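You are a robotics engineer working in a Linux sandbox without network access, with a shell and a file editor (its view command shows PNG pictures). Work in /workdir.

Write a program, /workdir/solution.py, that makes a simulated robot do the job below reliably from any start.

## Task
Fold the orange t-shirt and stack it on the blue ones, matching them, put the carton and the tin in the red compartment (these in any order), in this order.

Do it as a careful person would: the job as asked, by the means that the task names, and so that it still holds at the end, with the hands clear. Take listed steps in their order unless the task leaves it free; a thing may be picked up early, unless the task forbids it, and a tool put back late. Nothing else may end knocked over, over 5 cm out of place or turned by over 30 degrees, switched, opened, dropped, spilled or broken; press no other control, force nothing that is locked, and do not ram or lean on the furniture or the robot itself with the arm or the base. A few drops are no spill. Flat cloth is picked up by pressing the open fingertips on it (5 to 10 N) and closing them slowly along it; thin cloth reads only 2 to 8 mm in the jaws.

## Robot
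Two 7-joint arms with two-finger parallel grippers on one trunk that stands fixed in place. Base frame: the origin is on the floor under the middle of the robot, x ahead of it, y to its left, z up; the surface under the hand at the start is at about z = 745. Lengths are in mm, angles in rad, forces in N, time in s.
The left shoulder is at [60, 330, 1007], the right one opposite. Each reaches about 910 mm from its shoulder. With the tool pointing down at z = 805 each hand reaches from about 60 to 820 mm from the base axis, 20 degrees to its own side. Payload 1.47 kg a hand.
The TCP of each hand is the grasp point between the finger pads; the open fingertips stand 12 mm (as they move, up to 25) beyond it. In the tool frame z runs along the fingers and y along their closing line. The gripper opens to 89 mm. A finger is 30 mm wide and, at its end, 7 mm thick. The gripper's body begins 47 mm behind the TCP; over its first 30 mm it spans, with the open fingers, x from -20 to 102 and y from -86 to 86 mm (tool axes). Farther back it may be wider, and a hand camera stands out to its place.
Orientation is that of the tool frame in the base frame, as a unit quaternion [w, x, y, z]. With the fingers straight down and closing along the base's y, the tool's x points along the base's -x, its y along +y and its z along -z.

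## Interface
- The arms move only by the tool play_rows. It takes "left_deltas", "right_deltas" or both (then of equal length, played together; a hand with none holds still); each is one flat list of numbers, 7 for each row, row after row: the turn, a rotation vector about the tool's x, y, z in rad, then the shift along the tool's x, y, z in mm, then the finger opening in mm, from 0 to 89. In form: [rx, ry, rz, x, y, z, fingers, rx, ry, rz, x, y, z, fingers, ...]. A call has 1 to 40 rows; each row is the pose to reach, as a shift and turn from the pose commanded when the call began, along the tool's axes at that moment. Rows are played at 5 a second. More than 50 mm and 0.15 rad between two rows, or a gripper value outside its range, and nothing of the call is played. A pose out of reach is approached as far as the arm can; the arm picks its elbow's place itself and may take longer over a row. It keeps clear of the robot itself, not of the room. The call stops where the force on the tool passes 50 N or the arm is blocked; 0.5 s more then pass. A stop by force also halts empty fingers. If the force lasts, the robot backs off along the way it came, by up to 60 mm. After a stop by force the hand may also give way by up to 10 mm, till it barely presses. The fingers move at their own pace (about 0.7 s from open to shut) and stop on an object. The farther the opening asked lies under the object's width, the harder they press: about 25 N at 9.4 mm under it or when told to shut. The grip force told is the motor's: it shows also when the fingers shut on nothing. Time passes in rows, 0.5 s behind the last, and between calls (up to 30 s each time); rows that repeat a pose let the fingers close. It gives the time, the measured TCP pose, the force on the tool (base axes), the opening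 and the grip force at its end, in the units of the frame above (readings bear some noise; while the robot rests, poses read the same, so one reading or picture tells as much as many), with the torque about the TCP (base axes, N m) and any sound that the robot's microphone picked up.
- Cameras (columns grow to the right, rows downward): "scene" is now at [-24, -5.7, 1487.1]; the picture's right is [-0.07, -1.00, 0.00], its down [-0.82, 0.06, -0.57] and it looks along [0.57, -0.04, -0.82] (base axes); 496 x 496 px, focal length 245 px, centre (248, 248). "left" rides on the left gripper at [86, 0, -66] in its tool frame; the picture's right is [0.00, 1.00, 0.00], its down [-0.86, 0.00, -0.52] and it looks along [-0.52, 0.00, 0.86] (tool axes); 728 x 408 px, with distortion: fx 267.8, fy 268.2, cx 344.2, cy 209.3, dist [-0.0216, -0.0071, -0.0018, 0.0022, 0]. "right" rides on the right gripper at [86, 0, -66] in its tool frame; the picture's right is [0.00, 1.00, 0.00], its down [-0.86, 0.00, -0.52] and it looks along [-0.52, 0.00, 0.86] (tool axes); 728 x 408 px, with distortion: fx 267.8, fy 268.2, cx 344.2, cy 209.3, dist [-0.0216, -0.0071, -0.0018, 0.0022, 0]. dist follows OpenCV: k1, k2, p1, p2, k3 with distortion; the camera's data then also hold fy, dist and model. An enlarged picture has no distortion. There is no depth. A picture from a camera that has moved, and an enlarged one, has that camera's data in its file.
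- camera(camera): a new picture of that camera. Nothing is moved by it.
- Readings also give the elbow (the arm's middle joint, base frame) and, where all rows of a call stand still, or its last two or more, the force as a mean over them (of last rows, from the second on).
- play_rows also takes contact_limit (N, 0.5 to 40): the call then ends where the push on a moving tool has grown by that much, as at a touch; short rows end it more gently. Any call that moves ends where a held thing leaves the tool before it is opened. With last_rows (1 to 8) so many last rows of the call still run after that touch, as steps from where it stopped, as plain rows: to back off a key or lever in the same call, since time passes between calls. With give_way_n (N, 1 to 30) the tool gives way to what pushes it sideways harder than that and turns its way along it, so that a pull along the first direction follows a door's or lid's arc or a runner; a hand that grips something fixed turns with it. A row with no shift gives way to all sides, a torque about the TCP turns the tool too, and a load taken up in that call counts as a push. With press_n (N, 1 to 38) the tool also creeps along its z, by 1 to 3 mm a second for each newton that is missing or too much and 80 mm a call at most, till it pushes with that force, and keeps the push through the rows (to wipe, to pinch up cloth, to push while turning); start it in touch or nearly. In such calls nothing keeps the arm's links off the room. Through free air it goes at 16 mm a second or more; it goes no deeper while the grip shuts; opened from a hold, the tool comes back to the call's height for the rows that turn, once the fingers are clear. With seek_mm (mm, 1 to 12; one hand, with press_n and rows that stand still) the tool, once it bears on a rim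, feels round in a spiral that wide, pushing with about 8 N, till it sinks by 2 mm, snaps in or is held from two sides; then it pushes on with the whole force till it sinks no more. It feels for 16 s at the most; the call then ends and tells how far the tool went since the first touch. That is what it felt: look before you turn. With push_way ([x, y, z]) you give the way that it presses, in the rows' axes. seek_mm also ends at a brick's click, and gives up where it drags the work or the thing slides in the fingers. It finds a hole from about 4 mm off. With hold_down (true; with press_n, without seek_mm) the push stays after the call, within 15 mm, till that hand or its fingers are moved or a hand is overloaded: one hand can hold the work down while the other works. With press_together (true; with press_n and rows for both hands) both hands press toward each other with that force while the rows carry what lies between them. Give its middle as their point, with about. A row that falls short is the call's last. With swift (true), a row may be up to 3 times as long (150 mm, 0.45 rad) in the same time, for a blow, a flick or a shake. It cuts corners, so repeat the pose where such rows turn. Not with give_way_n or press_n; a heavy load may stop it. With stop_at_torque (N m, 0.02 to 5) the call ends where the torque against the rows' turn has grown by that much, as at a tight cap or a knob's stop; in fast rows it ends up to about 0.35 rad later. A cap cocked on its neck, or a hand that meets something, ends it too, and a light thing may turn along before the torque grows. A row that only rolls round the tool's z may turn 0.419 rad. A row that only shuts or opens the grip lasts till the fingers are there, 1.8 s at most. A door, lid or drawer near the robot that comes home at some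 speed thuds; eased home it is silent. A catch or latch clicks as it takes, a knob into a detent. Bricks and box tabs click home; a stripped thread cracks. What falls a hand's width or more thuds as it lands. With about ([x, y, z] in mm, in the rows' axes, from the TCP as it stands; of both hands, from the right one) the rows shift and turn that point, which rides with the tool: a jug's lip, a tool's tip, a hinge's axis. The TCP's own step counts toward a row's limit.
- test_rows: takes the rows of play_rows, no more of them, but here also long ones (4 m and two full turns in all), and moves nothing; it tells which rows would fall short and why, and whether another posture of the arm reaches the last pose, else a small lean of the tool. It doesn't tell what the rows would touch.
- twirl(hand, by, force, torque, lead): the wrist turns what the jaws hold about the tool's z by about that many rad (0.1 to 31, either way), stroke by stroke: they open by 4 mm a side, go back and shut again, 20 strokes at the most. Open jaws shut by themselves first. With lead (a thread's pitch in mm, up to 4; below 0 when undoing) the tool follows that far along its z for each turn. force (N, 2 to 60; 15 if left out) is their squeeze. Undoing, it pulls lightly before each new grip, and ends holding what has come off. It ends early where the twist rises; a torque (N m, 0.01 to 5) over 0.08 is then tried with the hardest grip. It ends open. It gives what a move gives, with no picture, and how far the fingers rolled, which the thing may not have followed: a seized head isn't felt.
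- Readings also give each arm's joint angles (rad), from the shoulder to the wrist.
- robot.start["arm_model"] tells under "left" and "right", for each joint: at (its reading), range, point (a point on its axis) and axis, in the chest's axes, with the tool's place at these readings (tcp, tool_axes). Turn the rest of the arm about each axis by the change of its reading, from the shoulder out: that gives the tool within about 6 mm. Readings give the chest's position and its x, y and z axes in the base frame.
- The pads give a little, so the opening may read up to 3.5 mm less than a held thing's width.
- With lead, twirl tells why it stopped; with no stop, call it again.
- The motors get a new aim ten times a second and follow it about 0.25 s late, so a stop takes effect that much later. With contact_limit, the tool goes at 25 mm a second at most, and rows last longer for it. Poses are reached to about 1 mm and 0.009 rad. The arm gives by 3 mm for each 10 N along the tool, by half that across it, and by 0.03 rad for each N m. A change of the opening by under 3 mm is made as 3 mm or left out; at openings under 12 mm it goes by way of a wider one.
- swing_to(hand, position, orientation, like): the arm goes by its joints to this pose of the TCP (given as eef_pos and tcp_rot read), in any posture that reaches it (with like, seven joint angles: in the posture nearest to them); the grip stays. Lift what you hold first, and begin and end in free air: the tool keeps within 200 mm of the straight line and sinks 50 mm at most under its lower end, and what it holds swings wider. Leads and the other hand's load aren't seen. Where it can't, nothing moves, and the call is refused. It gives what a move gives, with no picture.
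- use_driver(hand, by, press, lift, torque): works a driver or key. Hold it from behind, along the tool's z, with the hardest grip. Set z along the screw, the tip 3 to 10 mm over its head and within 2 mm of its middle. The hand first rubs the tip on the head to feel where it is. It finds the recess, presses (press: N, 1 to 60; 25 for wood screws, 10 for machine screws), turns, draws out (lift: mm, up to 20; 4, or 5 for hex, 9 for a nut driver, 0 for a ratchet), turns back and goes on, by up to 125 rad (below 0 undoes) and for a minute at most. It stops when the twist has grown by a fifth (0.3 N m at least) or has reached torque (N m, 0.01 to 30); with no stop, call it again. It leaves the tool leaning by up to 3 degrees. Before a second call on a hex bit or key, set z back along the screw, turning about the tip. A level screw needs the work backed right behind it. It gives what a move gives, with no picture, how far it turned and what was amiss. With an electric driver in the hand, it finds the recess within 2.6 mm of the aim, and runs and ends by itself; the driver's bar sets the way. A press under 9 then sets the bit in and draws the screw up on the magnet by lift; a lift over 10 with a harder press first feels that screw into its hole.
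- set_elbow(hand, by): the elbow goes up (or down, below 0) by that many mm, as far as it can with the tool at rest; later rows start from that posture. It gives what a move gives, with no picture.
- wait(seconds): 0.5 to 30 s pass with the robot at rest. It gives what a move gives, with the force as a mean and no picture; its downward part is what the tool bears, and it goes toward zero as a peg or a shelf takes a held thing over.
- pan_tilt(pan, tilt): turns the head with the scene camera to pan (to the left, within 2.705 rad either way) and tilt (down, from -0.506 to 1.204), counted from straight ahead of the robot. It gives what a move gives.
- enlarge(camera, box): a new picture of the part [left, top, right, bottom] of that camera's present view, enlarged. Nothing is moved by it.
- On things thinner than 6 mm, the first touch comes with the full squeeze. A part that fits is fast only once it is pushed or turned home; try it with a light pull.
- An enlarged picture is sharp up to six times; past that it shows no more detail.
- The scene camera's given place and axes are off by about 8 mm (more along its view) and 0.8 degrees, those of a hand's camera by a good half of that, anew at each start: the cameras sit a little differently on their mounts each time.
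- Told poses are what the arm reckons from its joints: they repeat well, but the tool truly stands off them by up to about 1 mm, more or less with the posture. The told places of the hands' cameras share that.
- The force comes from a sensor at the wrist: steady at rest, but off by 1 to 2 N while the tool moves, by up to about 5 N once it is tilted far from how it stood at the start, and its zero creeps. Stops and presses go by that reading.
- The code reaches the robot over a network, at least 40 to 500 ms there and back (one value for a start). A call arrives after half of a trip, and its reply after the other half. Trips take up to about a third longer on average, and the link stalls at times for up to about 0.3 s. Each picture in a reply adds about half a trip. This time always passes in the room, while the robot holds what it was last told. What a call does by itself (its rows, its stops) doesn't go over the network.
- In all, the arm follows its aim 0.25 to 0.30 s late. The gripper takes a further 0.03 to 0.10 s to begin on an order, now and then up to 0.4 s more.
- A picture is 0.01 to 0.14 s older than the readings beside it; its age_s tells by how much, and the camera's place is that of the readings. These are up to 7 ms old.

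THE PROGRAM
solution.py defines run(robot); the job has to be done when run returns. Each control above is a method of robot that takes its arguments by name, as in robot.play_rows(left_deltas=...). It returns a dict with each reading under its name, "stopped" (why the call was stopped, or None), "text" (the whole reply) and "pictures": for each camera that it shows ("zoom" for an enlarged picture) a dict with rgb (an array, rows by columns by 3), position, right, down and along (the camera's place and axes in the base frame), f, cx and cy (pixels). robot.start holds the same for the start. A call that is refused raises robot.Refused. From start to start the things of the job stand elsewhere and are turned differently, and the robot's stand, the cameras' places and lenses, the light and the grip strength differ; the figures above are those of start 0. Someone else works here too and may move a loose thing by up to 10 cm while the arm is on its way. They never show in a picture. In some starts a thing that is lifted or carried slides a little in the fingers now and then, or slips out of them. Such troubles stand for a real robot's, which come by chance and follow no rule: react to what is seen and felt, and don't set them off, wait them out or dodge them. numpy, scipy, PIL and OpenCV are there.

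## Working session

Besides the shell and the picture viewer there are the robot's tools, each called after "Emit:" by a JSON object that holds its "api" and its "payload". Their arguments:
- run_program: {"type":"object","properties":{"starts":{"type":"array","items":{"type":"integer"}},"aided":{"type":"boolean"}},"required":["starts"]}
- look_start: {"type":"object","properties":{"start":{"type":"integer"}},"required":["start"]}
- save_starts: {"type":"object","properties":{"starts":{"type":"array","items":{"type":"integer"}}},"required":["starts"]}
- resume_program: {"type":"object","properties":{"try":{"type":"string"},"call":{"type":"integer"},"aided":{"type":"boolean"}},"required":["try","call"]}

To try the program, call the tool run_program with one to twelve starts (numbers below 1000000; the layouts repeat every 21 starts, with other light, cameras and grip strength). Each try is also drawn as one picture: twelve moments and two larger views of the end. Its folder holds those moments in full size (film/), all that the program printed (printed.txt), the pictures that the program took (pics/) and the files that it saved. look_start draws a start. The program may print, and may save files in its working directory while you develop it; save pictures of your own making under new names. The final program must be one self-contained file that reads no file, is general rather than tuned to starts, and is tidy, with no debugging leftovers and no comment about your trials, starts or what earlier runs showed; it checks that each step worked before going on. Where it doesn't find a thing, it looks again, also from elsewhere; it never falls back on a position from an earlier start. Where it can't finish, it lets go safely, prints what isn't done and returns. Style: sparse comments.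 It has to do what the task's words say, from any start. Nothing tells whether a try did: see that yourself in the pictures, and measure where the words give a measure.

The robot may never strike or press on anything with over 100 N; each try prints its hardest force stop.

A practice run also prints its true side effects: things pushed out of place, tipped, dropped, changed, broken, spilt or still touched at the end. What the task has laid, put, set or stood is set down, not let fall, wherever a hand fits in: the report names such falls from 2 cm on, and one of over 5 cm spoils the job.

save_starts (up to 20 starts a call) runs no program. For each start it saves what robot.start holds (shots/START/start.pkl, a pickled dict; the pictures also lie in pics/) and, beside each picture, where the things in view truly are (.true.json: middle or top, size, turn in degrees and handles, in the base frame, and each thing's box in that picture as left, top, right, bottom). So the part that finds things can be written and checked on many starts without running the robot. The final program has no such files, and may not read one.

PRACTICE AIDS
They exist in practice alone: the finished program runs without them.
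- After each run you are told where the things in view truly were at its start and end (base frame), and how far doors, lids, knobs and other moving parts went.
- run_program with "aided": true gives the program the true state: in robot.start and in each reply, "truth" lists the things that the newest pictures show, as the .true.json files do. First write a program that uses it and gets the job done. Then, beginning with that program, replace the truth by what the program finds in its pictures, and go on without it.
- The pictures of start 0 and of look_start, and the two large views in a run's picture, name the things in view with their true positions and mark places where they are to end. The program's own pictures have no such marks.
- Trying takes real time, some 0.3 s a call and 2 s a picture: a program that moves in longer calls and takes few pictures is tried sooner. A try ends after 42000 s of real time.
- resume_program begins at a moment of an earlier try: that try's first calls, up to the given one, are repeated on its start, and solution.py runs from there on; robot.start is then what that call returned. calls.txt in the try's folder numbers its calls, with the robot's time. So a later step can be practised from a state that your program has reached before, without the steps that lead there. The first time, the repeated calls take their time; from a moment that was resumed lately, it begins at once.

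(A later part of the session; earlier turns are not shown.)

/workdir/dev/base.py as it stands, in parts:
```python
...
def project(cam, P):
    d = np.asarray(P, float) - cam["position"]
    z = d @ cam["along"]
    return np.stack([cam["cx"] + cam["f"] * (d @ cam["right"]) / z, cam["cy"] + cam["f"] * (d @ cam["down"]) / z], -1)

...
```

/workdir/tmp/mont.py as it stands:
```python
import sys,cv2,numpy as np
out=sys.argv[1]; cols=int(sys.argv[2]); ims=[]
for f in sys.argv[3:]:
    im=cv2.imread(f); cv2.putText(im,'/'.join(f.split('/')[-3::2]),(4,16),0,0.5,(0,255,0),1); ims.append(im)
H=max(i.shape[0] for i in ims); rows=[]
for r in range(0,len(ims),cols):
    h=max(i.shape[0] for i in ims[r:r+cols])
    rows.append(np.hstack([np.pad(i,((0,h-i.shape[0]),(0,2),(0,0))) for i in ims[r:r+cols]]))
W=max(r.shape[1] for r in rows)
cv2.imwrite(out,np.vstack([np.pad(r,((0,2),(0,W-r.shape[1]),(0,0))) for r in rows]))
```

Emit:
{"api": "run_program", "payload": {"starts": [0,1,2,3,4,5], "aided": true}}

```text
start 0: the program ran to its end; ended at 46 s after 25 calls; force stops 0; side effects: none; picture: runs/006_start0/film.png
truly, at the start (base frame, mm): orange t-shirt middle [657.0, 272.0, 777.0], its own corners (two of the hem, then the upper outer ends) [[578.0, 278.0, 746.0], [651.0, 276.0, 746.0], [693.0, 167.0, 746.0], [613.0, 356.0, 746.0]], the middle of its top edge [737.0, 238.0, 750.0], 21% lying open; carton middle [389.0, 164.0, 757.0], turned 0.0 degrees; red compartment top [561.0, -519.0, 750.0], turned -86.0 degrees; tin middle [281.0, 200.0, 758.0], turned -113.0 degrees
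truly, at the end (base frame, mm): orange t-shirt middle [381.0, -174.0, 758.0], its own corners (two of the hem, then the upper outer ends) [[592.0, -82.0, 747.0], [502.0, -332.0, 756.0], [284.0, -368.0, 759.0], [300.0, 59.0, 763.0]], the middle of its top edge [385.0, -185.0, 762.0], 55% lying open; carton middle [389.0, 164.0, 757.0], turned 0.0 degrees; red compartment top [561.0, -519.0, 750.0], turned -86.0 degrees; tin middle [281.0, 200.0, 758.0], turned -113.0 degrees; folded blue t-shirt middle [382.0, -530.0, 781.0], turned -86.0 degrees; folded blue t-shirt middle [389.0, -528.0, 760.0], turned -86.0 degrees; gift tray middle [428.0, -527.0, 756.0], turned -86.0 degrees
-0.1, -0.2, 0.0], 40.4)  
       [[578, 278, 746], [652, 274, 746], [692, 167, 746], [613, 356, 746]] [739, 237, 750] 0.21
closed t 9.5 real 106 ('l', [688, 188, 773], [-0.2, 0.2, 6.8], 5.2) ('r', [380, -480, 1050], [0.0, -0.3, 0.1], 40.4)  
       [[578, 278, 747], [652, 273, 746], [694, 168, 754], [613, 356, 746]] [740, 237, 750] 0.2
drag t 13.5 real 174 ('l', [519, -304, 799], [0.1, -0.2, 0.1], 5.2) ('r', [380, -480, 1050], [-0.1, 0.0, 0.4], 40.4)  
       [[519, 8, 747], [569, -114, 746], [529, -329, 789], [659, 68, 748]] [649, -191, 747] 0.39
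let go t 15.7 real 199 ('l', [520, -303, 898], [0.2, -0.3, 0.2], 40.0) ('r', [380, -480, 1050], [-0.2, -0.1, 0.3], 40.4)  
       [[519, 8, 747], [569, -114, 746], [515, -340, 764], [659, 68, 748]] [649, -191, 747] 0.4
look t 18.1 real 203 ('l', [399, 326, 996], [-0.1, -0.5, 0.2], 40.0) ('r', [380, -480, 1050], [-0.2, -0.3, 0.0], 40.4)  
       [[519, 8, 747], [569, -114, 746], [515, -340, 764], [659, 68, 748]] [649, -191, 747] 0.4
near t 21.8 real 213 ('l', [648, 48, 773], [0.2, -0.2, 0.3], 40.0) ('r', [520, -319, 777], [0.3, -0.3, 0.3], 40.4)  
       [[519, 8, 747], [569, -114, 746], [516, -341, 761], [659, 67, 748]] [649, -191, 747] 0.4
pressed t 23.3 real 230 ('l', [649, 48, 772], [-0.7, 0.7, 7.0], 40.4) ('r', [521, -319, 772], [-1.3, 0.2, 7.7], 40.8)  
       [[519, 8, 747], [569, -114, 746], [515, -341, 757], [660, 67, 749]] [649, -191, 747] 0.4
closed t 30.1 real 367 ('l', [649, 48, 772], [-1.5, 1.1, 8.6], 3.6) ('r', [521, -318, 772], [-1.3, 0.1, 9.1], 6.4)  
       [[519, 8, 747], [569, -114, 746], [514, -343, 758], [660, 66, 755]] [650, -189, 747] 0.38
lift t 33.4 real 433 ('l', [619, 36, 1145], [-0.1, -0.6, -0.2], 3.6) ('r', [618, -343, 1147], [0.2, 0.2, -0.4], 6.0)  
       [[591, -67, 804], [593, -317, 885], [616, -369, 1133], [624, 56, 1127]] [655, -185, 1039] 0.2
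lay t 37.4 real 505 ('l', [298, 36, 779], [0.2, -0.2, 0.1], 3.6) ('r', [299, -344, 781], [-0.3, 0.3, 0.5], 6.0)  
       [[592, -82, 747], [502, -332, 756], [297, -369, 767], [300, 58, 762]] [383, -185, 764] 0.54
let go t 39.5 real 533 ('l', [299, 36, 874], [0.2, -0.4, 0.0], 39.6) ('r', [298, -344, 876], [0.0, -0.2, 0.1], 40.0)  
       [[592, -82, 747], [502, -332, 756], [284, -368, 759], [300, 59, 763]] [385, -185, 762] 0.55
end t 41.3 real 542 ('l', [379, 327, 994], [0.1, -0.2, -0.1], 88.8) ('r', [379, -634, 997], [0.0, 0.1, 0.5], 88.4)  
       [[592, -82, 747], [502, -332, 756], [284, -368, 759], [300, 59, 763]] [385, -185, 762] 0.55

start 1: the program ran to its end; ended at 54 s after 25 calls; force stops 0; side effects: none; picture: runs/006_start1/film.png
truly, at the start (base frame, mm): orange t-shirt middle [584.0, 223.0, 777.0], its own corners (two of the hem, then the upper outer ends) [[510.0, 195.0, 746.0], [577.0, 224.0, 746.0], [660.0, 142.0, 746.0], [509.0, 280.0, 746.0]], the middle of its top edge [671.0, 226.0, 750.0], 21% lying open; carton middle [408.0, 127.0, 757.0], turned 75.0 degrees; red compartment top [576.0, -590.0, 750.0], turned -96.0 degrees; tin middle [277.0, 171.0, 758.0], turned -82.0 degrees
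truly, at the end (base frame, mm): orange t-shirt middle [335.0, -280.0, 762.0], its own corners (two of the hem, then the upper outer ends) [[435.0, -322.0, 747.0], [384.0, -341.0, 757.0], [302.0, -449.0, 773.0], [296.0, -15.0, 750.0]], the middle of its top edge [423.0, -246.0, 747.0], 34% lying open; carton middle [408.0, 127.0, 757.0], turned 75.0 degrees; red compartment top [576.0, -590.0, 750.0], turned -96.0 degrees; tin middle [277.0, 171.0, 758.0], turned -82.0 degrees; folded blue t-shirt middle [397.0, -572.0, 781.0], turned -96.0 degrees; folded blue t-shirt middle [401.0, -578.0, 760.0], turned -96.0 degrees; gift tray middle [443.0, -577.0, 756.0], turned -96.0 degrees
95, 746], [578, 223, 746], [660, 143, 746], [509, 280, 746]] [673, 225, 750] 0.21
closed t 9.8 real 103 ('l', [647, 158, 773], [-0.2, 0.1, 7.3], 4.8) ('r', [379, -480, 1050], [-0.4, -0.1, 0.2], 40.0)  
       [[510, 195, 747], [580, 221, 746], [656, 145, 753], [509, 280, 746]] [673, 225, 750] 0.2
drag t 14.3 real 195 ('l', [519, -375, 795], [0.0, 0.4, 0.3], 4.4) ('r', [380, -480, 1050], [-0.5, 0.0, 0.2], 40.0)  
       [[450, -256, 747], [532, -320, 746], [532, -395, 789], [500, -50, 750]] [635, -264, 747] 0.38
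let go t 17.3 real 231 ('l', [519, -375, 893], [0.6, 1.0, -0.1], 39.6) ('r', [380, -480, 1050], [-0.3, 0.1, 0.2], 40.0)  
       [[450, -256, 747], [533, -319, 746], [532, -415, 756], [500, -50, 750]] [636, -264, 747] 0.38
look t 20.6 real 239 ('l', [399, 254, 996], [0.0, 0.1, -0.2], 39.6) ('r', [380, -480, 1050], [-0.3, 0.1, 0.1], 40.0)  
       [[450, -256, 747], [533, -319, 746], [532, -415, 756], [500, -50, 750]] [636, -264, 747] 0.38
near t 25.5 real 251 ('l', [502, -72, 772], [-0.1, 0.1, 0.5], 39.6) ('r', [530, -394, 778], [-1.0, 0.8, 2.6], 40.0)  
       [[450, -256, 747], [533, -319, 746], [531, -416, 755], [501, -50, 748]] [636, -264, 747] 0.39
pressed t 27.1 real 277 ('l', [502, -73, 771], [-1.4, 1.3, 7.6], 40.0) ('r', [531, -394, 778], [-1.2, 0.7, 6.3], 40.0)  
       [[450, -256, 747], [533, -319, 746], [531, -416, 755], [501, -50, 747]] [636, -264, 747] 0.39
closed t 32.9 real 420 ('l', [502, -74, 772], [-1.9, 0.0, 8.8], 3.9) ('r', [531, -394, 778], [-1.7, 0.3, 6.8], 6.9)  
       [[450, -257, 747], [543, -318, 746], [531, -418, 756], [501, -51, 755]] [641, -256, 747] 0.36
lift t 37.5 real 512 ('l', [618, -24, 1145], [0.0, -0.4, -0.2], 3.9) ('r', [618, -424, 1147], [-0.4, 0.7, -0.5], 6.4)  
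       [[583, -325, 960], [611, -350, 1016], [617, -448, 1125], [622, -4, 1126]] [667, -240, 1020] 0.21
lay t 42.0 real 584 ('l', [298, -23, 780], [-0.1, -0.6, -0.1], 3.9) ('r', [309, -427, 793], [6.5, 3.5, 23.9], 6.4)  
       [[436, -321, 747], [383, -340, 761], [308, -451, 772], [299, 0, 764]] [413, -237, 762] 0.3
let go t 45.7 real 645 ('l', [298, -24, 875], [0.0, 0.2, -0.2], 40.0) ('r', [301, -425, 868], [-0.4, 0.1, -0.1], 40.5)  
       [[435, -322, 747], [384, -341, 757], [302, -449, 773], [296, -15, 750]] [423, -246, 747] 0.34
end t 47.5 real 649 ('l', [379, 257, 994], [-0.1, 0.0, 0.0], 88.8) ('r', [381, -706, 999], [-0.1, 0.0, -0.7], 88.8)  
       [[435, -322, 747], [384, -341, 757], [302, -449, 773], [296, -15, 750]] [423, -246, 747] 0.34

start 2: the program ran to its end; ended at 44 s after 25 calls; force stops 0; side effects: none; picture: runs/006_start2/film.png
truly, at the start (base frame, mm): orange t-shirt middle [735.0, 321.0, 777.0], its own corners (two of the hem, then the upper outer ends) [[658.0, 304.0, 746.0], [728.0, 323.0, 746.0], [800.0, 231.0, 746.0], [669.0, 388.0, 746.0]], the middle of its top edge [822.0, 311.0, 750.0], 21% lying open; carton middle [470.0, 251.0, 757.0], turned -170.0 degrees; red compartment top [607.0, -425.0, 750.0], turned -90.0 degrees; tin middle [384.0, 328.0, 758.0], turned -70.0 degrees
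truly, at the end (base frame, mm): orange t-shirt middle [402.0, -77.0, 754.0], its own corners (two of the hem, then the upper outer ends) [[600.0, 57.0, 747.0], [547.0, -242.0, 748.0], [289.0, -277.0, 748.0], [301.0, 146.0, 761.0]], the middle of its top edge [425.0, -75.0, 751.0], 62% lying open; carton middle [470.0, 251.0, 757.0], turned -170.0 degrees; red compartment top [607.0, -425.0, 750.0], turned -90.0 degrees; tin middle [384.0, 328.0, 758.0], turned -70.0 degrees; folded blue t-shirt middle [427.0, -425.0, 781.0], turned -90.0 degrees; folded blue t-shirt middle [432.0, -426.0, 760.0], turned -90.0 degrees; gift tray middle [473.0, -425.0, 756.0], turned -90.0 degrees
 ('r', [380, -480, 1050], [0.1, -0.1, -0.3], 39.7)  
       [[658, 303, 746], [730, 319, 746], [802, 232, 757], [669, 388, 746]] [824, 311, 750] 0.2
drag t 13.3 real 170 ('l', [609, -51, 845], [-0.3, 0.3, 0.0], 4.9) ('r', [380, -480, 1050], [0.3, 0.2, -0.1], 39.7) ['left row 12 (row 12: joint 1 at its end (1 is at the shoulder); short by 32.0 mm and 0.0 rad)'] 
       [[609, 190, 746], [641, 50, 750], [622, -67, 826], [728, 300, 748]] [728, 43, 747] 0.35
let go t 14.3 real 185 ('l', [610, -51, 844], [-0.3, 0.2, -0.2], 40.0) ('r', [380, -480, 1050], [0.2, 0.1, -0.2], 39.7) ['left row 1 (row 1: joint 1 at its end (1 is at the shoulder); short by 46.0 mm and 0.017 rad)'] 
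       [[609, 191, 746], [641, 51, 749], [608, -79, 758], [728, 300, 748]] [729, 43, 747] 0.37
look t 16.6 real 198 ('l', [400, 420, 1000], [-0.2, -0.2, -0.1], 39.7) ('r', [380, -480, 1050], [0.2, 0.3, -0.2], 39.7)  
       [[609, 191, 746], [641, 51, 749], [608, -79, 757], [728, 300, 748]] [729, 43, 747] 0.37
near t 20.8 real 211 ('l', [719, 280, 777], [-0.3, 0.2, -0.2], 40.0) ('r', [612, -57, 778], [0.0, -0.2, 0.5], 39.7)  
       [[609, 191, 746], [641, 51, 749], [605, -82, 753], [728, 300, 747]] [729, 43, 747] 0.38
pressed t 22.4 real 237 ('l', [720, 280, 772], [-1.0, 0.9, 7.0], 40.0) ('r', [613, -56, 774], [-0.8, -1.6, 7.0], 40.0)  
       [[609, 191, 746], [641, 51, 749], [605, -81, 752], [728, 301, 748]] [729, 43, 747] 0.38
closed t 25.1 real 291 ('l', [719, 279, 773], [-0.2, 0.8, 7.0], 3.5) ('r', [612, -55, 774], [-0.6, 0.4, 6.5], 4.3)  
       [[609, 191, 747], [642, 52, 749], [608, -81, 757], [729, 299, 756]] [733, 49, 747] 0.35
lift t 29.0 real 369 ('l', [622, 122, 1147], [0.3, -0.3, -0.4], 3.5) ('r', [620, -239, 1147], [0.1, 0.4, -0.8], 4.3)  
       [[610, 50, 797], [644, -240, 852], [620, -266, 1130], [624, 144, 1129]] [674, -72, 1001] 0.22
lay t 33.4 real 448 ('l', [300, 120, 784], [0.3, -0.1, 0.2], 3.5) ('r', [299, -241, 783], [0.0, 0.5, 0.2], 4.3)  
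       [[600, 57, 747], [547, -242, 748], [299, -268, 766], [301, 143, 767]] [423, -76, 757] 0.6
let go t 35.9 real 487 ('l', [300, 120, 879], [0.2, -0.3, 0.1], 39.7) ('r', [299, -241, 878], [-0.3, 0.2, -0.3], 39.7)  
       [[600, 57, 747], [547, -242, 748], [289, -277, 748], [301, 146, 761]] [425, -75, 751] 0.62
end t 37.7 real 499 ('l', [381, 420, 997], [-0.1, -0.2, -0.2], 88.7) ('r', [379, -540, 1001], [0.2, -0.1, -0.2], 88.7)  
       [[600, 57, 747], [547, -242, 748], [289, -277, 748], [301, 146, 761]] [425, -75, 751] 0.62

start 3: the program ran to its end; ended at 56 s after 25 calls; force stops 0; side effects: none; picture: runs/006_start3/film.png
truly, at the start (base frame, mm): orange t-shirt middle [693.0, 149.0, 777.0], its own corners (two of the hem, then the upper outer ends) [[618.0, 124.0, 746.0], [686.0, 151.0, 746.0], [767.0, 67.0, 746.0], [620.0, 209.0, 746.0]], the middle of its top edge [780.0, 150.0, 750.0], 20% lying open; carton middle [381.0, 123.0, 757.0], turned -125.0 degrees; red compartment top [566.0, -589.0, 750.0], turned -94.0 degrees; tin middle [294.0, 145.0, 758.0], turned -98.0 degrees
truly, at the end (base frame, mm): orange t-shirt middle [558.0, -242.0, 754.0], its own corners (two of the hem, then the upper outer ends) [[335.0, -120.0, 747.0], [403.0, -417.0, 748.0], [650.0, -442.0, 753.0], [670.0, -11.0, 755.0]], the middle of its top edge [685.0, -261.0, 747.0], 73% lying open; carton middle [381.0, 123.0, 757.0], turned -125.0 degrees; red compartment top [566.0, -589.0, 750.0], turned -94.0 degrees; tin middle [294.0, 145.0, 758.0], turned -98.0 degrees; gift tray middle [432.0, -580.0, 756.0], turned -94.0 degrees
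, [687, 149, 746], [767, 67, 746], [620, 209, 746]] [781, 149, 750] 0.2
closed t 11.8 real 120 ('l', [754, 83, 774], [-0.1, -0.6, 5.6], 4.8) ('r', [379, -480, 1050], [-0.2, 0.1, -0.1], 40.1)  
       [[618, 123, 746], [689, 146, 746], [765, 71, 754], [620, 209, 746]] [782, 149, 750] 0.2
drag t 16.0 real 196 ('l', [518, -374, 796], [-0.1, -0.5, 0.0], 4.8) ('r', [379, -480, 1050], [-0.4, -0.2, -0.5], 40.1)  
       [[530, -137, 746], [567, -265, 754], [532, -394, 787], [645, -26, 748]] [657, -283, 747] 0.38
let go t 18.1 real 218 ('l', [519, -373, 895], [-0.2, -0.7, -0.2], 39.6) ('r', [379, -480, 1050], [-0.5, -0.3, -0.5], 40.1)  
       [[530, -137, 746], [567, -265, 754], [524, -416, 758], [645, -26, 748]] [657, -283, 747] 0.39
look t 20.6 real 222 ('l', [399, 257, 995], [0.2, 0.0, 0.0], 39.6) ('r', [379, -480, 1050], [-0.6, -0.3, -0.3], 40.1)  
       [[530, -137, 746], [567, -265, 754], [524, -416, 758], [645, -26, 748]] [657, -283, 747] 0.39
near t 24.5 real 233 ('l', [636, -46, 772], [0.3, -0.2, 0.6], 39.6) ('r', [528, -394, 777], [-0.2, -0.3, 0.4], 40.1)  
       [[530, -137, 746], [567, -265, 754], [522, -417, 752], [646, -26, 747]] [657, -283, 747] 0.39
pressed t 26.0 real 256 ('l', [637, -46, 771], [-0.6, 1.1, 7.8], 40.1) ('r', [528, -395, 774], [-2.0, 0.6, 6.5], 40.3)  
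       [[530, -137, 747], [567, -265, 754], [523, -416, 751], [646, -25, 748]] [657, -283, 747] 0.39
closed t 33.2 real 411 ('l', [637, -47, 772], [-0.8, 0.0, 8.0], 4.1) ('r', [529, -395, 775], [-1.0, 0.0, 7.4], 5.5)  
       [[530, -137, 747], [567, -265, 754], [525, -422, 752], [646, -27, 756]] [655, -279, 747] 0.35
lift t 37.3 real 487 ('l', [329, -35, 1145], [0.1, -0.7, -0.2], 3.6) ('r', [327, -414, 1146], [-0.3, 0.0, -0.7], 5.3)  
       [[322, -128, 803], [305, -419, 869], [329, -441, 1121], [330, -11, 1129]] [371, -259, 1054] 0.2
lay t 42.4 real 572 ('l', [659, -35, 781], [0.3, -0.5, 0.3], 3.6) ('r', [659, -413, 782], [-0.1, 0.1, 0.0], 5.3)  
       [[335, -120, 747], [403, -417, 748], [660, -441, 755], [660, -12, 764]] [685, -261, 747] 0.72
let go t 45.5 real 602 ('l', [659, -34, 874], [0.3, 0.1, 0.4], 39.6) ('r', [659, -413, 877], [0.0, -0.3, -0.6], 40.1)  
       [[335, -120, 747], [403, -417, 748], [650, -442, 753], [670, -11, 755]] [685, -261, 747] 0.73
end t 48.5 real 607 ('l', [380, 256, 996], [-0.2, -0.5, 0.1], 88.8) ('r', [379, -704, 996], [-0.2, 0.0, -0.4], 88.3)  
       [[335, -120, 747], [403, -417, 748], [650, -442, 753], [670, -11, 755]] [685, -261, 747] 0.73

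start 4: the program ran to its end; ended at 59 s after 25 calls; force stops 0; side effects: none; picture: runs/006_start4/film.png
truly, at the start (base frame, mm): orange t-shirt middle [694.0, 264.0, 777.0], its own corners (two of the hem, then the upper outer ends) [[615.0, 260.0, 746.0], [687.0, 268.0, 746.0], [743.0, 165.0, 746.0], [639.0, 342.0, 746.0]], the middle of its top edge [778.0, 241.0, 750.0], 21% lying open; carton middle [505.0, 174.0, 757.0], turned 158.0 degrees; red compartment top [670.0, -536.0, 750.0], turned -92.0 degrees; tin middle [373.0, 223.0, 758.0], turned -80.0 degrees
truly, at the end (base frame, mm): orange t-shirt middle [556.0, -192.0, 753.0], its own corners (two of the hem, then the upper outer ends) [[341.0, -68.0, 747.0], [397.0, -369.0, 751.0], [658.0, -395.0, 746.0], [674.0, 51.0, 749.0]], the middle of its top edge [560.0, -178.0, 747.0], 69% lying open; carton middle [505.0, 174.0, 757.0], turned 158.0 degrees; red compartment top [670.0, -536.0, 750.0], turned -92.0 degrees; tin middle [373.0, 223.0, 758.0], turned -80.0 degrees; gift tray middle [536.0, -532.0, 756.0], turned -92.0 degrees; folded blue t-shirt middle [490.0, -530.0, 781.0], turned -92.0 degrees; folded blue t-shirt middle [495.0, -533.0, 760.0], turned -92.0 degrees
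  
       [[615, 260, 747], [688, 266, 746], [742, 165, 746], [639, 342, 746]] [779, 240, 749] 0.21
closed t 14.8 real 203 ('l', [735, 184, 773], [-0.5, 0.1, 7.2], 6.4) ('r', [380, -480, 1050], [0.1, 0.2, -0.4], 39.6)  
       [[615, 260, 747], [689, 264, 746], [742, 167, 751], [639, 342, 746]] [780, 240, 750] 0.2
drag t 19.4 real 289 ('l', [520, -321, 796], [0.2, -0.8, -0.2], 4.4) ('r', [380, -480, 1049], [0.2, 0.0, -0.1], 39.6)  
       [[532, -33, 747], [566, -187, 748], [533, -345, 784], [672, 36, 748]] [652, -223, 747] 0.38
let go t 21.8 real 313 ('l', [521, -320, 896], [0.3, -0.4, 0.4], 39.2) ('r', [380, -480, 1049], [0.0, 0.0, -0.1], 39.6)  
       [[532, -33, 747], [566, -187, 748], [540, -352, 753], [672, 36, 748]] [652, -223, 747] 0.38
look t 24.4 real 319 ('l', [399, 308, 995], [0.4, -0.6, 0.0], 39.2) ('r', [380, -480, 1049], [0.3, 0.0, -0.1], 39.6)  
       [[532, -33, 747], [566, -187, 748], [540, -352, 753], [672, 36, 748]] [652, -223, 747] 0.38
near t 29.3 real 337 ('l', [661, 17, 773], [0.3, -0.6, 1.1], 39.2) ('r', [543, -330, 776], [-0.3, 0.0, 1.2], 39.6)  
       [[532, -33, 747], [566, -187, 748], [544, -350, 746], [672, 36, 748]] [652, -223, 747] 0.38
pressed t 30.9 real 368 ('l', [662, 17, 772], [-0.9, 0.8, 7.9], 40.0) ('r', [544, -330, 774], [-1.7, -0.3, 7.3], 40.0)  
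       [[532, -33, 747], [566, -187, 748], [544, -350, 746], [672, 36, 748]] [652, -223, 747] 0.38
closed t 36.8 real 493 ('l', [661, 16, 772], [-0.6, 0.0, 6.9], 4.4) ('r', [545, -330, 775], [-1.3, -0.4, 7.0], 4.4)  
       [[532, -33, 747], [566, -187, 748], [544, -354, 746], [673, 34, 756]] [656, -219, 747] 0.36
lift t 41.3 real 573 ('l', [331, 30, 1147], [0.0, -0.7, -0.6], 4.4) ('r', [328, -370, 1147], [0.2, 0.4, -0.5], 4.4)  
       [[328, -69, 805], [333, -364, 863], [330, -394, 1115], [333, 52, 1131]] [337, -181, 1010] 0.16
lay t 46.0 real 638 ('l', [660, 29, 780], [0.0, 0.1, -0.2], 4.4) ('r', [660, -371, 782], [-0.2, 0.2, -0.2], 4.4)  
       [[341, -68, 747], [397, -369, 751], [660, -396, 749], [661, 51, 764]] [560, -179, 747] 0.68
let go t 48.5 real 666 ('l', [660, 30, 876], [0.5, -0.1, -1.1], 40.4) ('r', [658, -371, 877], [-0.1, -0.3, -0.5], 39.2)  
       [[341, -68, 747], [397, -369, 751], [658, -395, 746], [674, 51, 749]] [560, -178, 747] 0.69
end t 51.3 real 671 ('l', [380, 310, 997], [0.6, -0.2, -0.6], 88.8) ('r', [380, -650, 997], [-0.1, 0.1, -0.2], 88.8)  
       [[341, -68, 747], [397, -369, 751], [658, -395, 746], [674, 51, 749]] [560, -178, 747] 0.69

start 5: the program ran to its end; ended at 45 s after 25 calls; force stops 0; side effects: none; picture: runs/006_start5/film.png
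truly, at the start (base frame, mm): orange t-shirt middle [663.0, 222.0, 777.0], its own corners (two of the hem, then the upper outer ends) [[588.0, 248.0, 746.0], [658.0, 227.0, 746.0], [671.0, 111.0, 746.0], [642.0, 314.0, 746.0]], the middle of its top edge [732.0, 169.0, 750.0], 20% lying open; carton middle [435.0, 224.0, 757.0], turned 93.0 degrees; red compartment top [571.0, -489.0, 750.0], turned -92.0 degrees; tin middle [283.0, 269.0, 758.0], turned -94.0 degrees
truly, at the end (base frame, mm): orange t-shirt middle [563.0, -142.0, 757.0], its own corners (two of the hem, then the upper outer ends) [[346.0, -54.0, 748.0], [459.0, -296.0, 747.0], [656.0, -332.0, 758.0], [674.0, 77.0, 747.0]], the middle of its top edge [652.0, -129.0, 754.0], 59% lying open; carton middle [435.0, 224.0, 757.0], turned 93.0 degrees; red compartment top [571.0, -489.0, 750.0], turned -92.0 degrees; tin middle [283.0, 269.0, 758.0], turned -94.0 degrees
-0.1], 40.4)  
       [[588, 248, 746], [658, 225, 746], [671, 112, 746], [642, 314, 746]] [733, 168, 750] 0.2
closed t 9.7 real 93 ('l', [671, 133, 774], [-0.6, 0.3, 7.5], 6.0) ('r', [380, -480, 1050], [0.1, 0.1, -0.2], 40.4)  
       [[588, 248, 746], [659, 224, 746], [672, 113, 759], [642, 314, 746]] [734, 167, 750] 0.2
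drag t 14.1 real 174 ('l', [517, -272, 796], [0.1, -0.3, -0.1], 4.8) ('r', [380, -480, 1050], [0.2, 0.0, -0.1], 40.4)  
       [[526, 30, 747], [542, -143, 746], [521, -295, 786], [672, 92, 751]] [649, -164, 747] 0.4
let go t 16.3 real 197 ('l', [517, -273, 896], [0.4, -0.1, -0.2], 39.6) ('r', [380, -480, 1050], [0.2, -0.1, 0.0], 40.4)  
       [[526, 30, 747], [542, -143, 746], [518, -302, 753], [672, 92, 751]] [649, -164, 747] 0.4
look t 18.9 real 202 ('l', [401, 358, 999], [-0.3, -0.4, -0.4], 39.6) ('r', [380, -480, 1050], [0.2, 0.0, 0.0], 40.4)  
       [[526, 30, 747], [542, -143, 746], [518, -302, 753], [672, 92, 751]] [649, -164, 747] 0.4
near t 23.6 real 215 ('l', [660, 72, 773], [-0.5, -0.5, -0.1], 39.6) ('r', [522, -281, 777], [0.2, -0.3, 0.2], 40.4)  
       [[526, 30, 747], [542, -143, 746], [519, -305, 753], [674, 91, 749]] [649, -164, 747] 0.41
pressed t 25.1 real 237 ('l', [660, 73, 771], [-1.3, 0.6, 7.2], 40.0) ('r', [524, -281, 772], [-0.5, -0.6, 6.5], 40.8)  
       [[526, 30, 747], [542, -143, 746], [519, -305, 753], [674, 92, 749]] [649, -164, 747] 0.4
closed t 27.2 real 278 ('l', [660, 73, 772], [-2.0, -0.2, 7.1], 3.6) ('r', [526, -281, 773], [1.4, -0.8, 6.0], 6.0)  
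       [[526, 30, 747], [542, -143, 746], [519, -307, 761], [672, 91, 758]] [651, -161, 747] 0.37
lift t 31.3 real 368 ('l', [332, 55, 1148], [0.0, -0.3, -0.4], 3.6) ('r', [330, -302, 1147], [0.0, 0.0, -0.6], 6.0)  
       [[339, -57, 812], [324, -305, 920], [328, -329, 1135], [332, 77, 1134]] [401, -155, 1057] 0.22
lay t 35.5 real 449 ('l', [660, 57, 780], [-0.2, -0.5, 0.1], 3.6) ('r', [657, -304, 779], [0.1, -0.3, -0.1], 6.0)  
       [[347, -54, 748], [459, -296, 747], [656, -331, 767], [660, 79, 767]] [651, -130, 754] 0.58
let go t 37.8 real 480 ('l', [660, 56, 876], [-0.1, 0.0, 0.3], 39.6) ('r', [658, -304, 875], [0.1, 0.0, 0.4], 40.0)  
       [[346, -54, 748], [459, -296, 747], [656, -332, 758], [674, 77, 747]] [652, -129, 754] 0.59
end t 39.8 real 485 ('l', [380, 355, 998], [-0.3, -0.2, -0.2], 88.8) ('r', [378, -602, 998], [0.5, -0.2, 0.0], 88.8)  
       [[346, -54, 748], [459, -296, 747], [656, -332, 758], [674, 77, 747]] [652, -129, 754] 0.59
```

```bash
cd /workdir; ls runs/006_start0/pics/*.png | xargs -n1 basename | tr '\n' ' '; f=""; for s in 0 1 2 3 4 5; do z=($(ls runs/006_start$s/pics/*zoom.png)); f="$f ${z[0]} ${z[4]}"; done; python3 tmp/mont.py tmp/a.png 4 $f;  f=""; for s in 0 2 3 4; do z=($(ls runs/006_start$s/pics/*zoom.png)); f="$f ${z[5]}"; done; python3 tmp/mont.py tmp/b.png 2 $f
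```

```text
000_left.png 000_right.png 000_scene.png 011_zoom.png 018_zoom.png 020_zoom.png 023_zoom.png 026_zoom.png 029_zoom.png 031_zoom.png 
```

View /workdir/tmp/a.png

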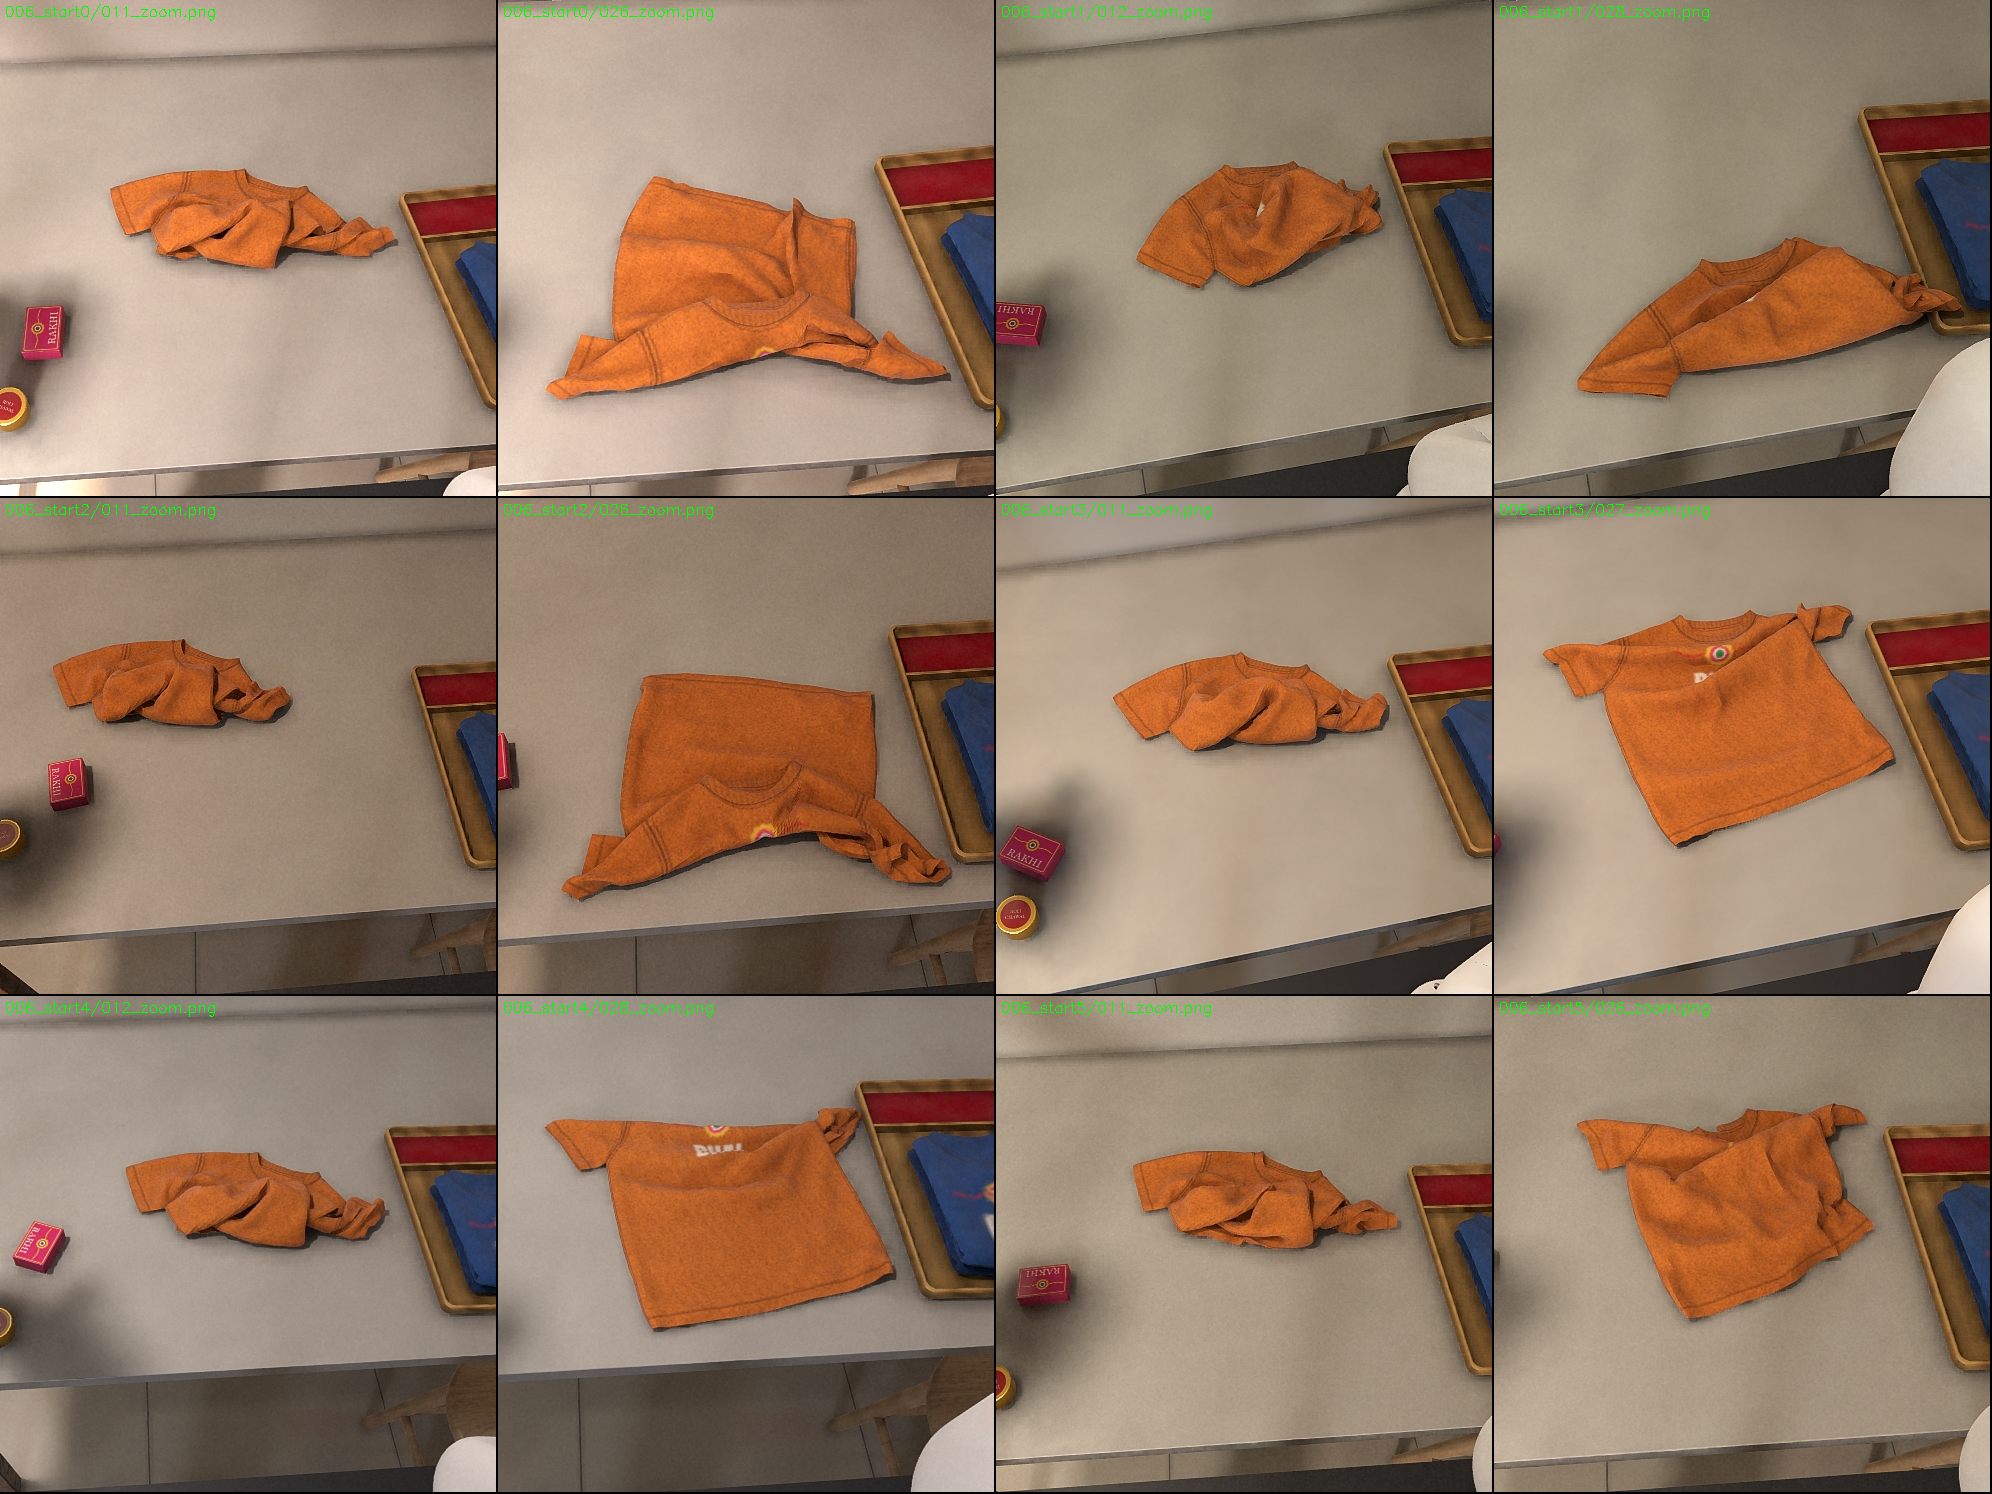

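View /workdir/tmp/b.png

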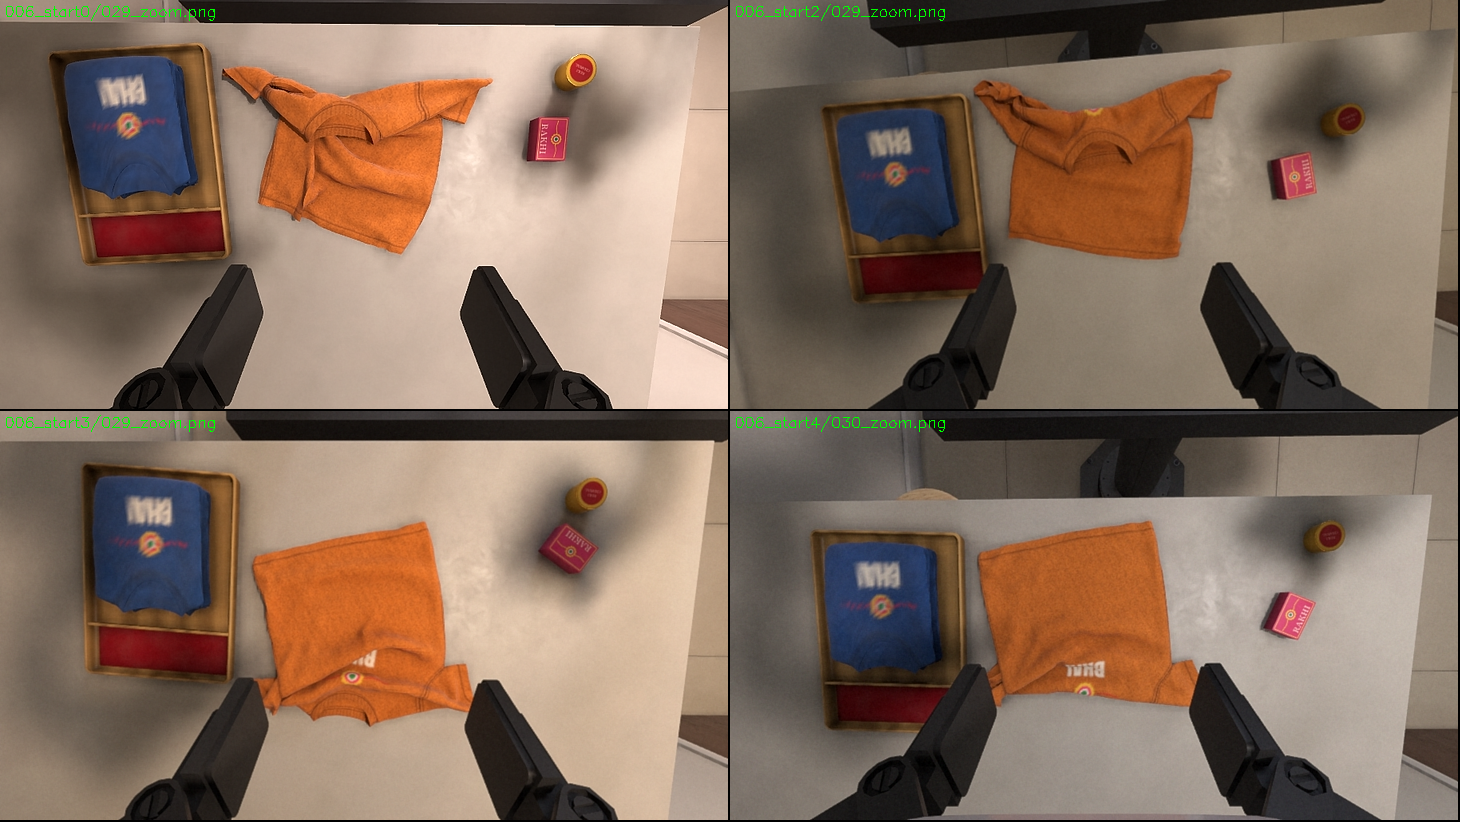

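```bash
cd /workdir; cat > tmp/util.py <<'E'
import sys,pickle,json,glob,numpy as np,cv2
def load(png):
    c=json.load(open(png[:-4]+'.json')); c={k:(np.array(v) if isinstance(v,list) else v) for k,v in c.items()}
    c['rgb']=cv2.imread(png)[...,::-1].copy(); return c
def proj(cam,P):
    d=np.asarray(P,float)-cam['position']; z=d@cam['along']; x=d@cam['right']/z; y=d@cam['down']/z
    if cam.get('dist') is not None:
        k1,k2,p1,p2,k3=cam['dist']; r=x*x+y*y; s=1+r*(k1+r*(k2+r*k3)); x,y=x*s+2*p1*x*y+p2*(r+2*x*x),y*s+p1*(r+2*y*y)+2*p2*x*y
    return np.stack([cam['cx']+cam['f']*x,cam['cy']+cam.get('fy',cam['f'])*y],-1)
def rect(cam,c,hx=300,hy=300,z=748,s=1.0,grid=0):
    X,Y=np.meshgrid(c[0]+hx-np.arange(int(2*hx*s))/s,c[1]+hy-np.arange(int(2*hy*s))/s,indexing='ij')
    uv=proj(cam,np.stack([X,Y,0*X+z],-1)).astype(np.float32)
    im=cv2.remap(cam['rgb'],uv[...,0],uv[...,1],cv2.INTER_LINEAR)
    if grid:
        for x in range(-2000,2000,grid):
            r=int((c[0]+hx-x)*s); k=int((c[1]+hy-x)*s)
            if 0<=r<im.shape[0]: im[r,::3]=(0,255,255); cv2.putText(im,str(x),(0,r),0,.35,(0,0,0),1)
            if 0<=k<im.shape[1]: im[::3,k]=(0,255,255); cv2.putText(im,str(x),(k,10),0,.35,(0,0,0),1)
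    return im
def tile(ims,cols,out,labels=None):
    rows=[]
    ims=[np.ascontiguousarray(i) for i in ims]
    for i,l in zip(ims,labels or []): cv2.putText(i,str(l),(4,24),0,0.55,(0,255,0),2)
    for r in range(0,len(ims),cols):
        h=max(i.shape[0] for i in ims[r:r+cols])
        rows.append(np.hstack([np.pad(i,((0,h-i.shape[0]),(0,2),(0,0))) for i in ims[r:r+cols]]))
    W=max(r.shape[1] for r in rows)
    cv2.imwrite(out,np.vstack([np.pad(r,((0,2),(0,W-r.shape[1]),(0,0))) for r in rows])[...,::-1])
E
cat > tmp/r.py <<'E'
from util import *
a=rect(load('runs/006_start4/pics/012_zoom.png'),(600,-150),150,260,s=1.6,grid=50)
b=rect(load('runs/006_start3/pics/027_zoom.png'),(520,-240),230,260,s=1.6,grid=50)
c=rect(load('runs/003_start0/pics/004_zoom.png'),(657,262),120,130,s=3,z=750,grid=50)
for p in [[578.0, 278.0], [651.0, 276.0], [693.0, 167.0], [613.0, 356.0],[737,238],[687,188]]: cv2.circle(c,(int((262+130-p[1])*3),int((657+120-p[0])*3)),5,(0,255,0),2)
d=rect(load('runs/003_start0/pics/005_zoom.png'),(400,-527),200,150,s=1.6,z=792,grid=50)
tile([a,d,b,c],2,'tmp/a.png')
E
PYTHONPATH=tmp python3 tmp/r.py
```

```text
Traceback (most recent call last):
  File "/workdir/tmp/r.py", line 1, in <module>
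    from util import *
  File "/workdir/tmp/util.py", line 1, in <module>
    import sys,pickle,json,glob,numpy as np,cv2
ModuleNotFoundError: No module named 'cv2'
```

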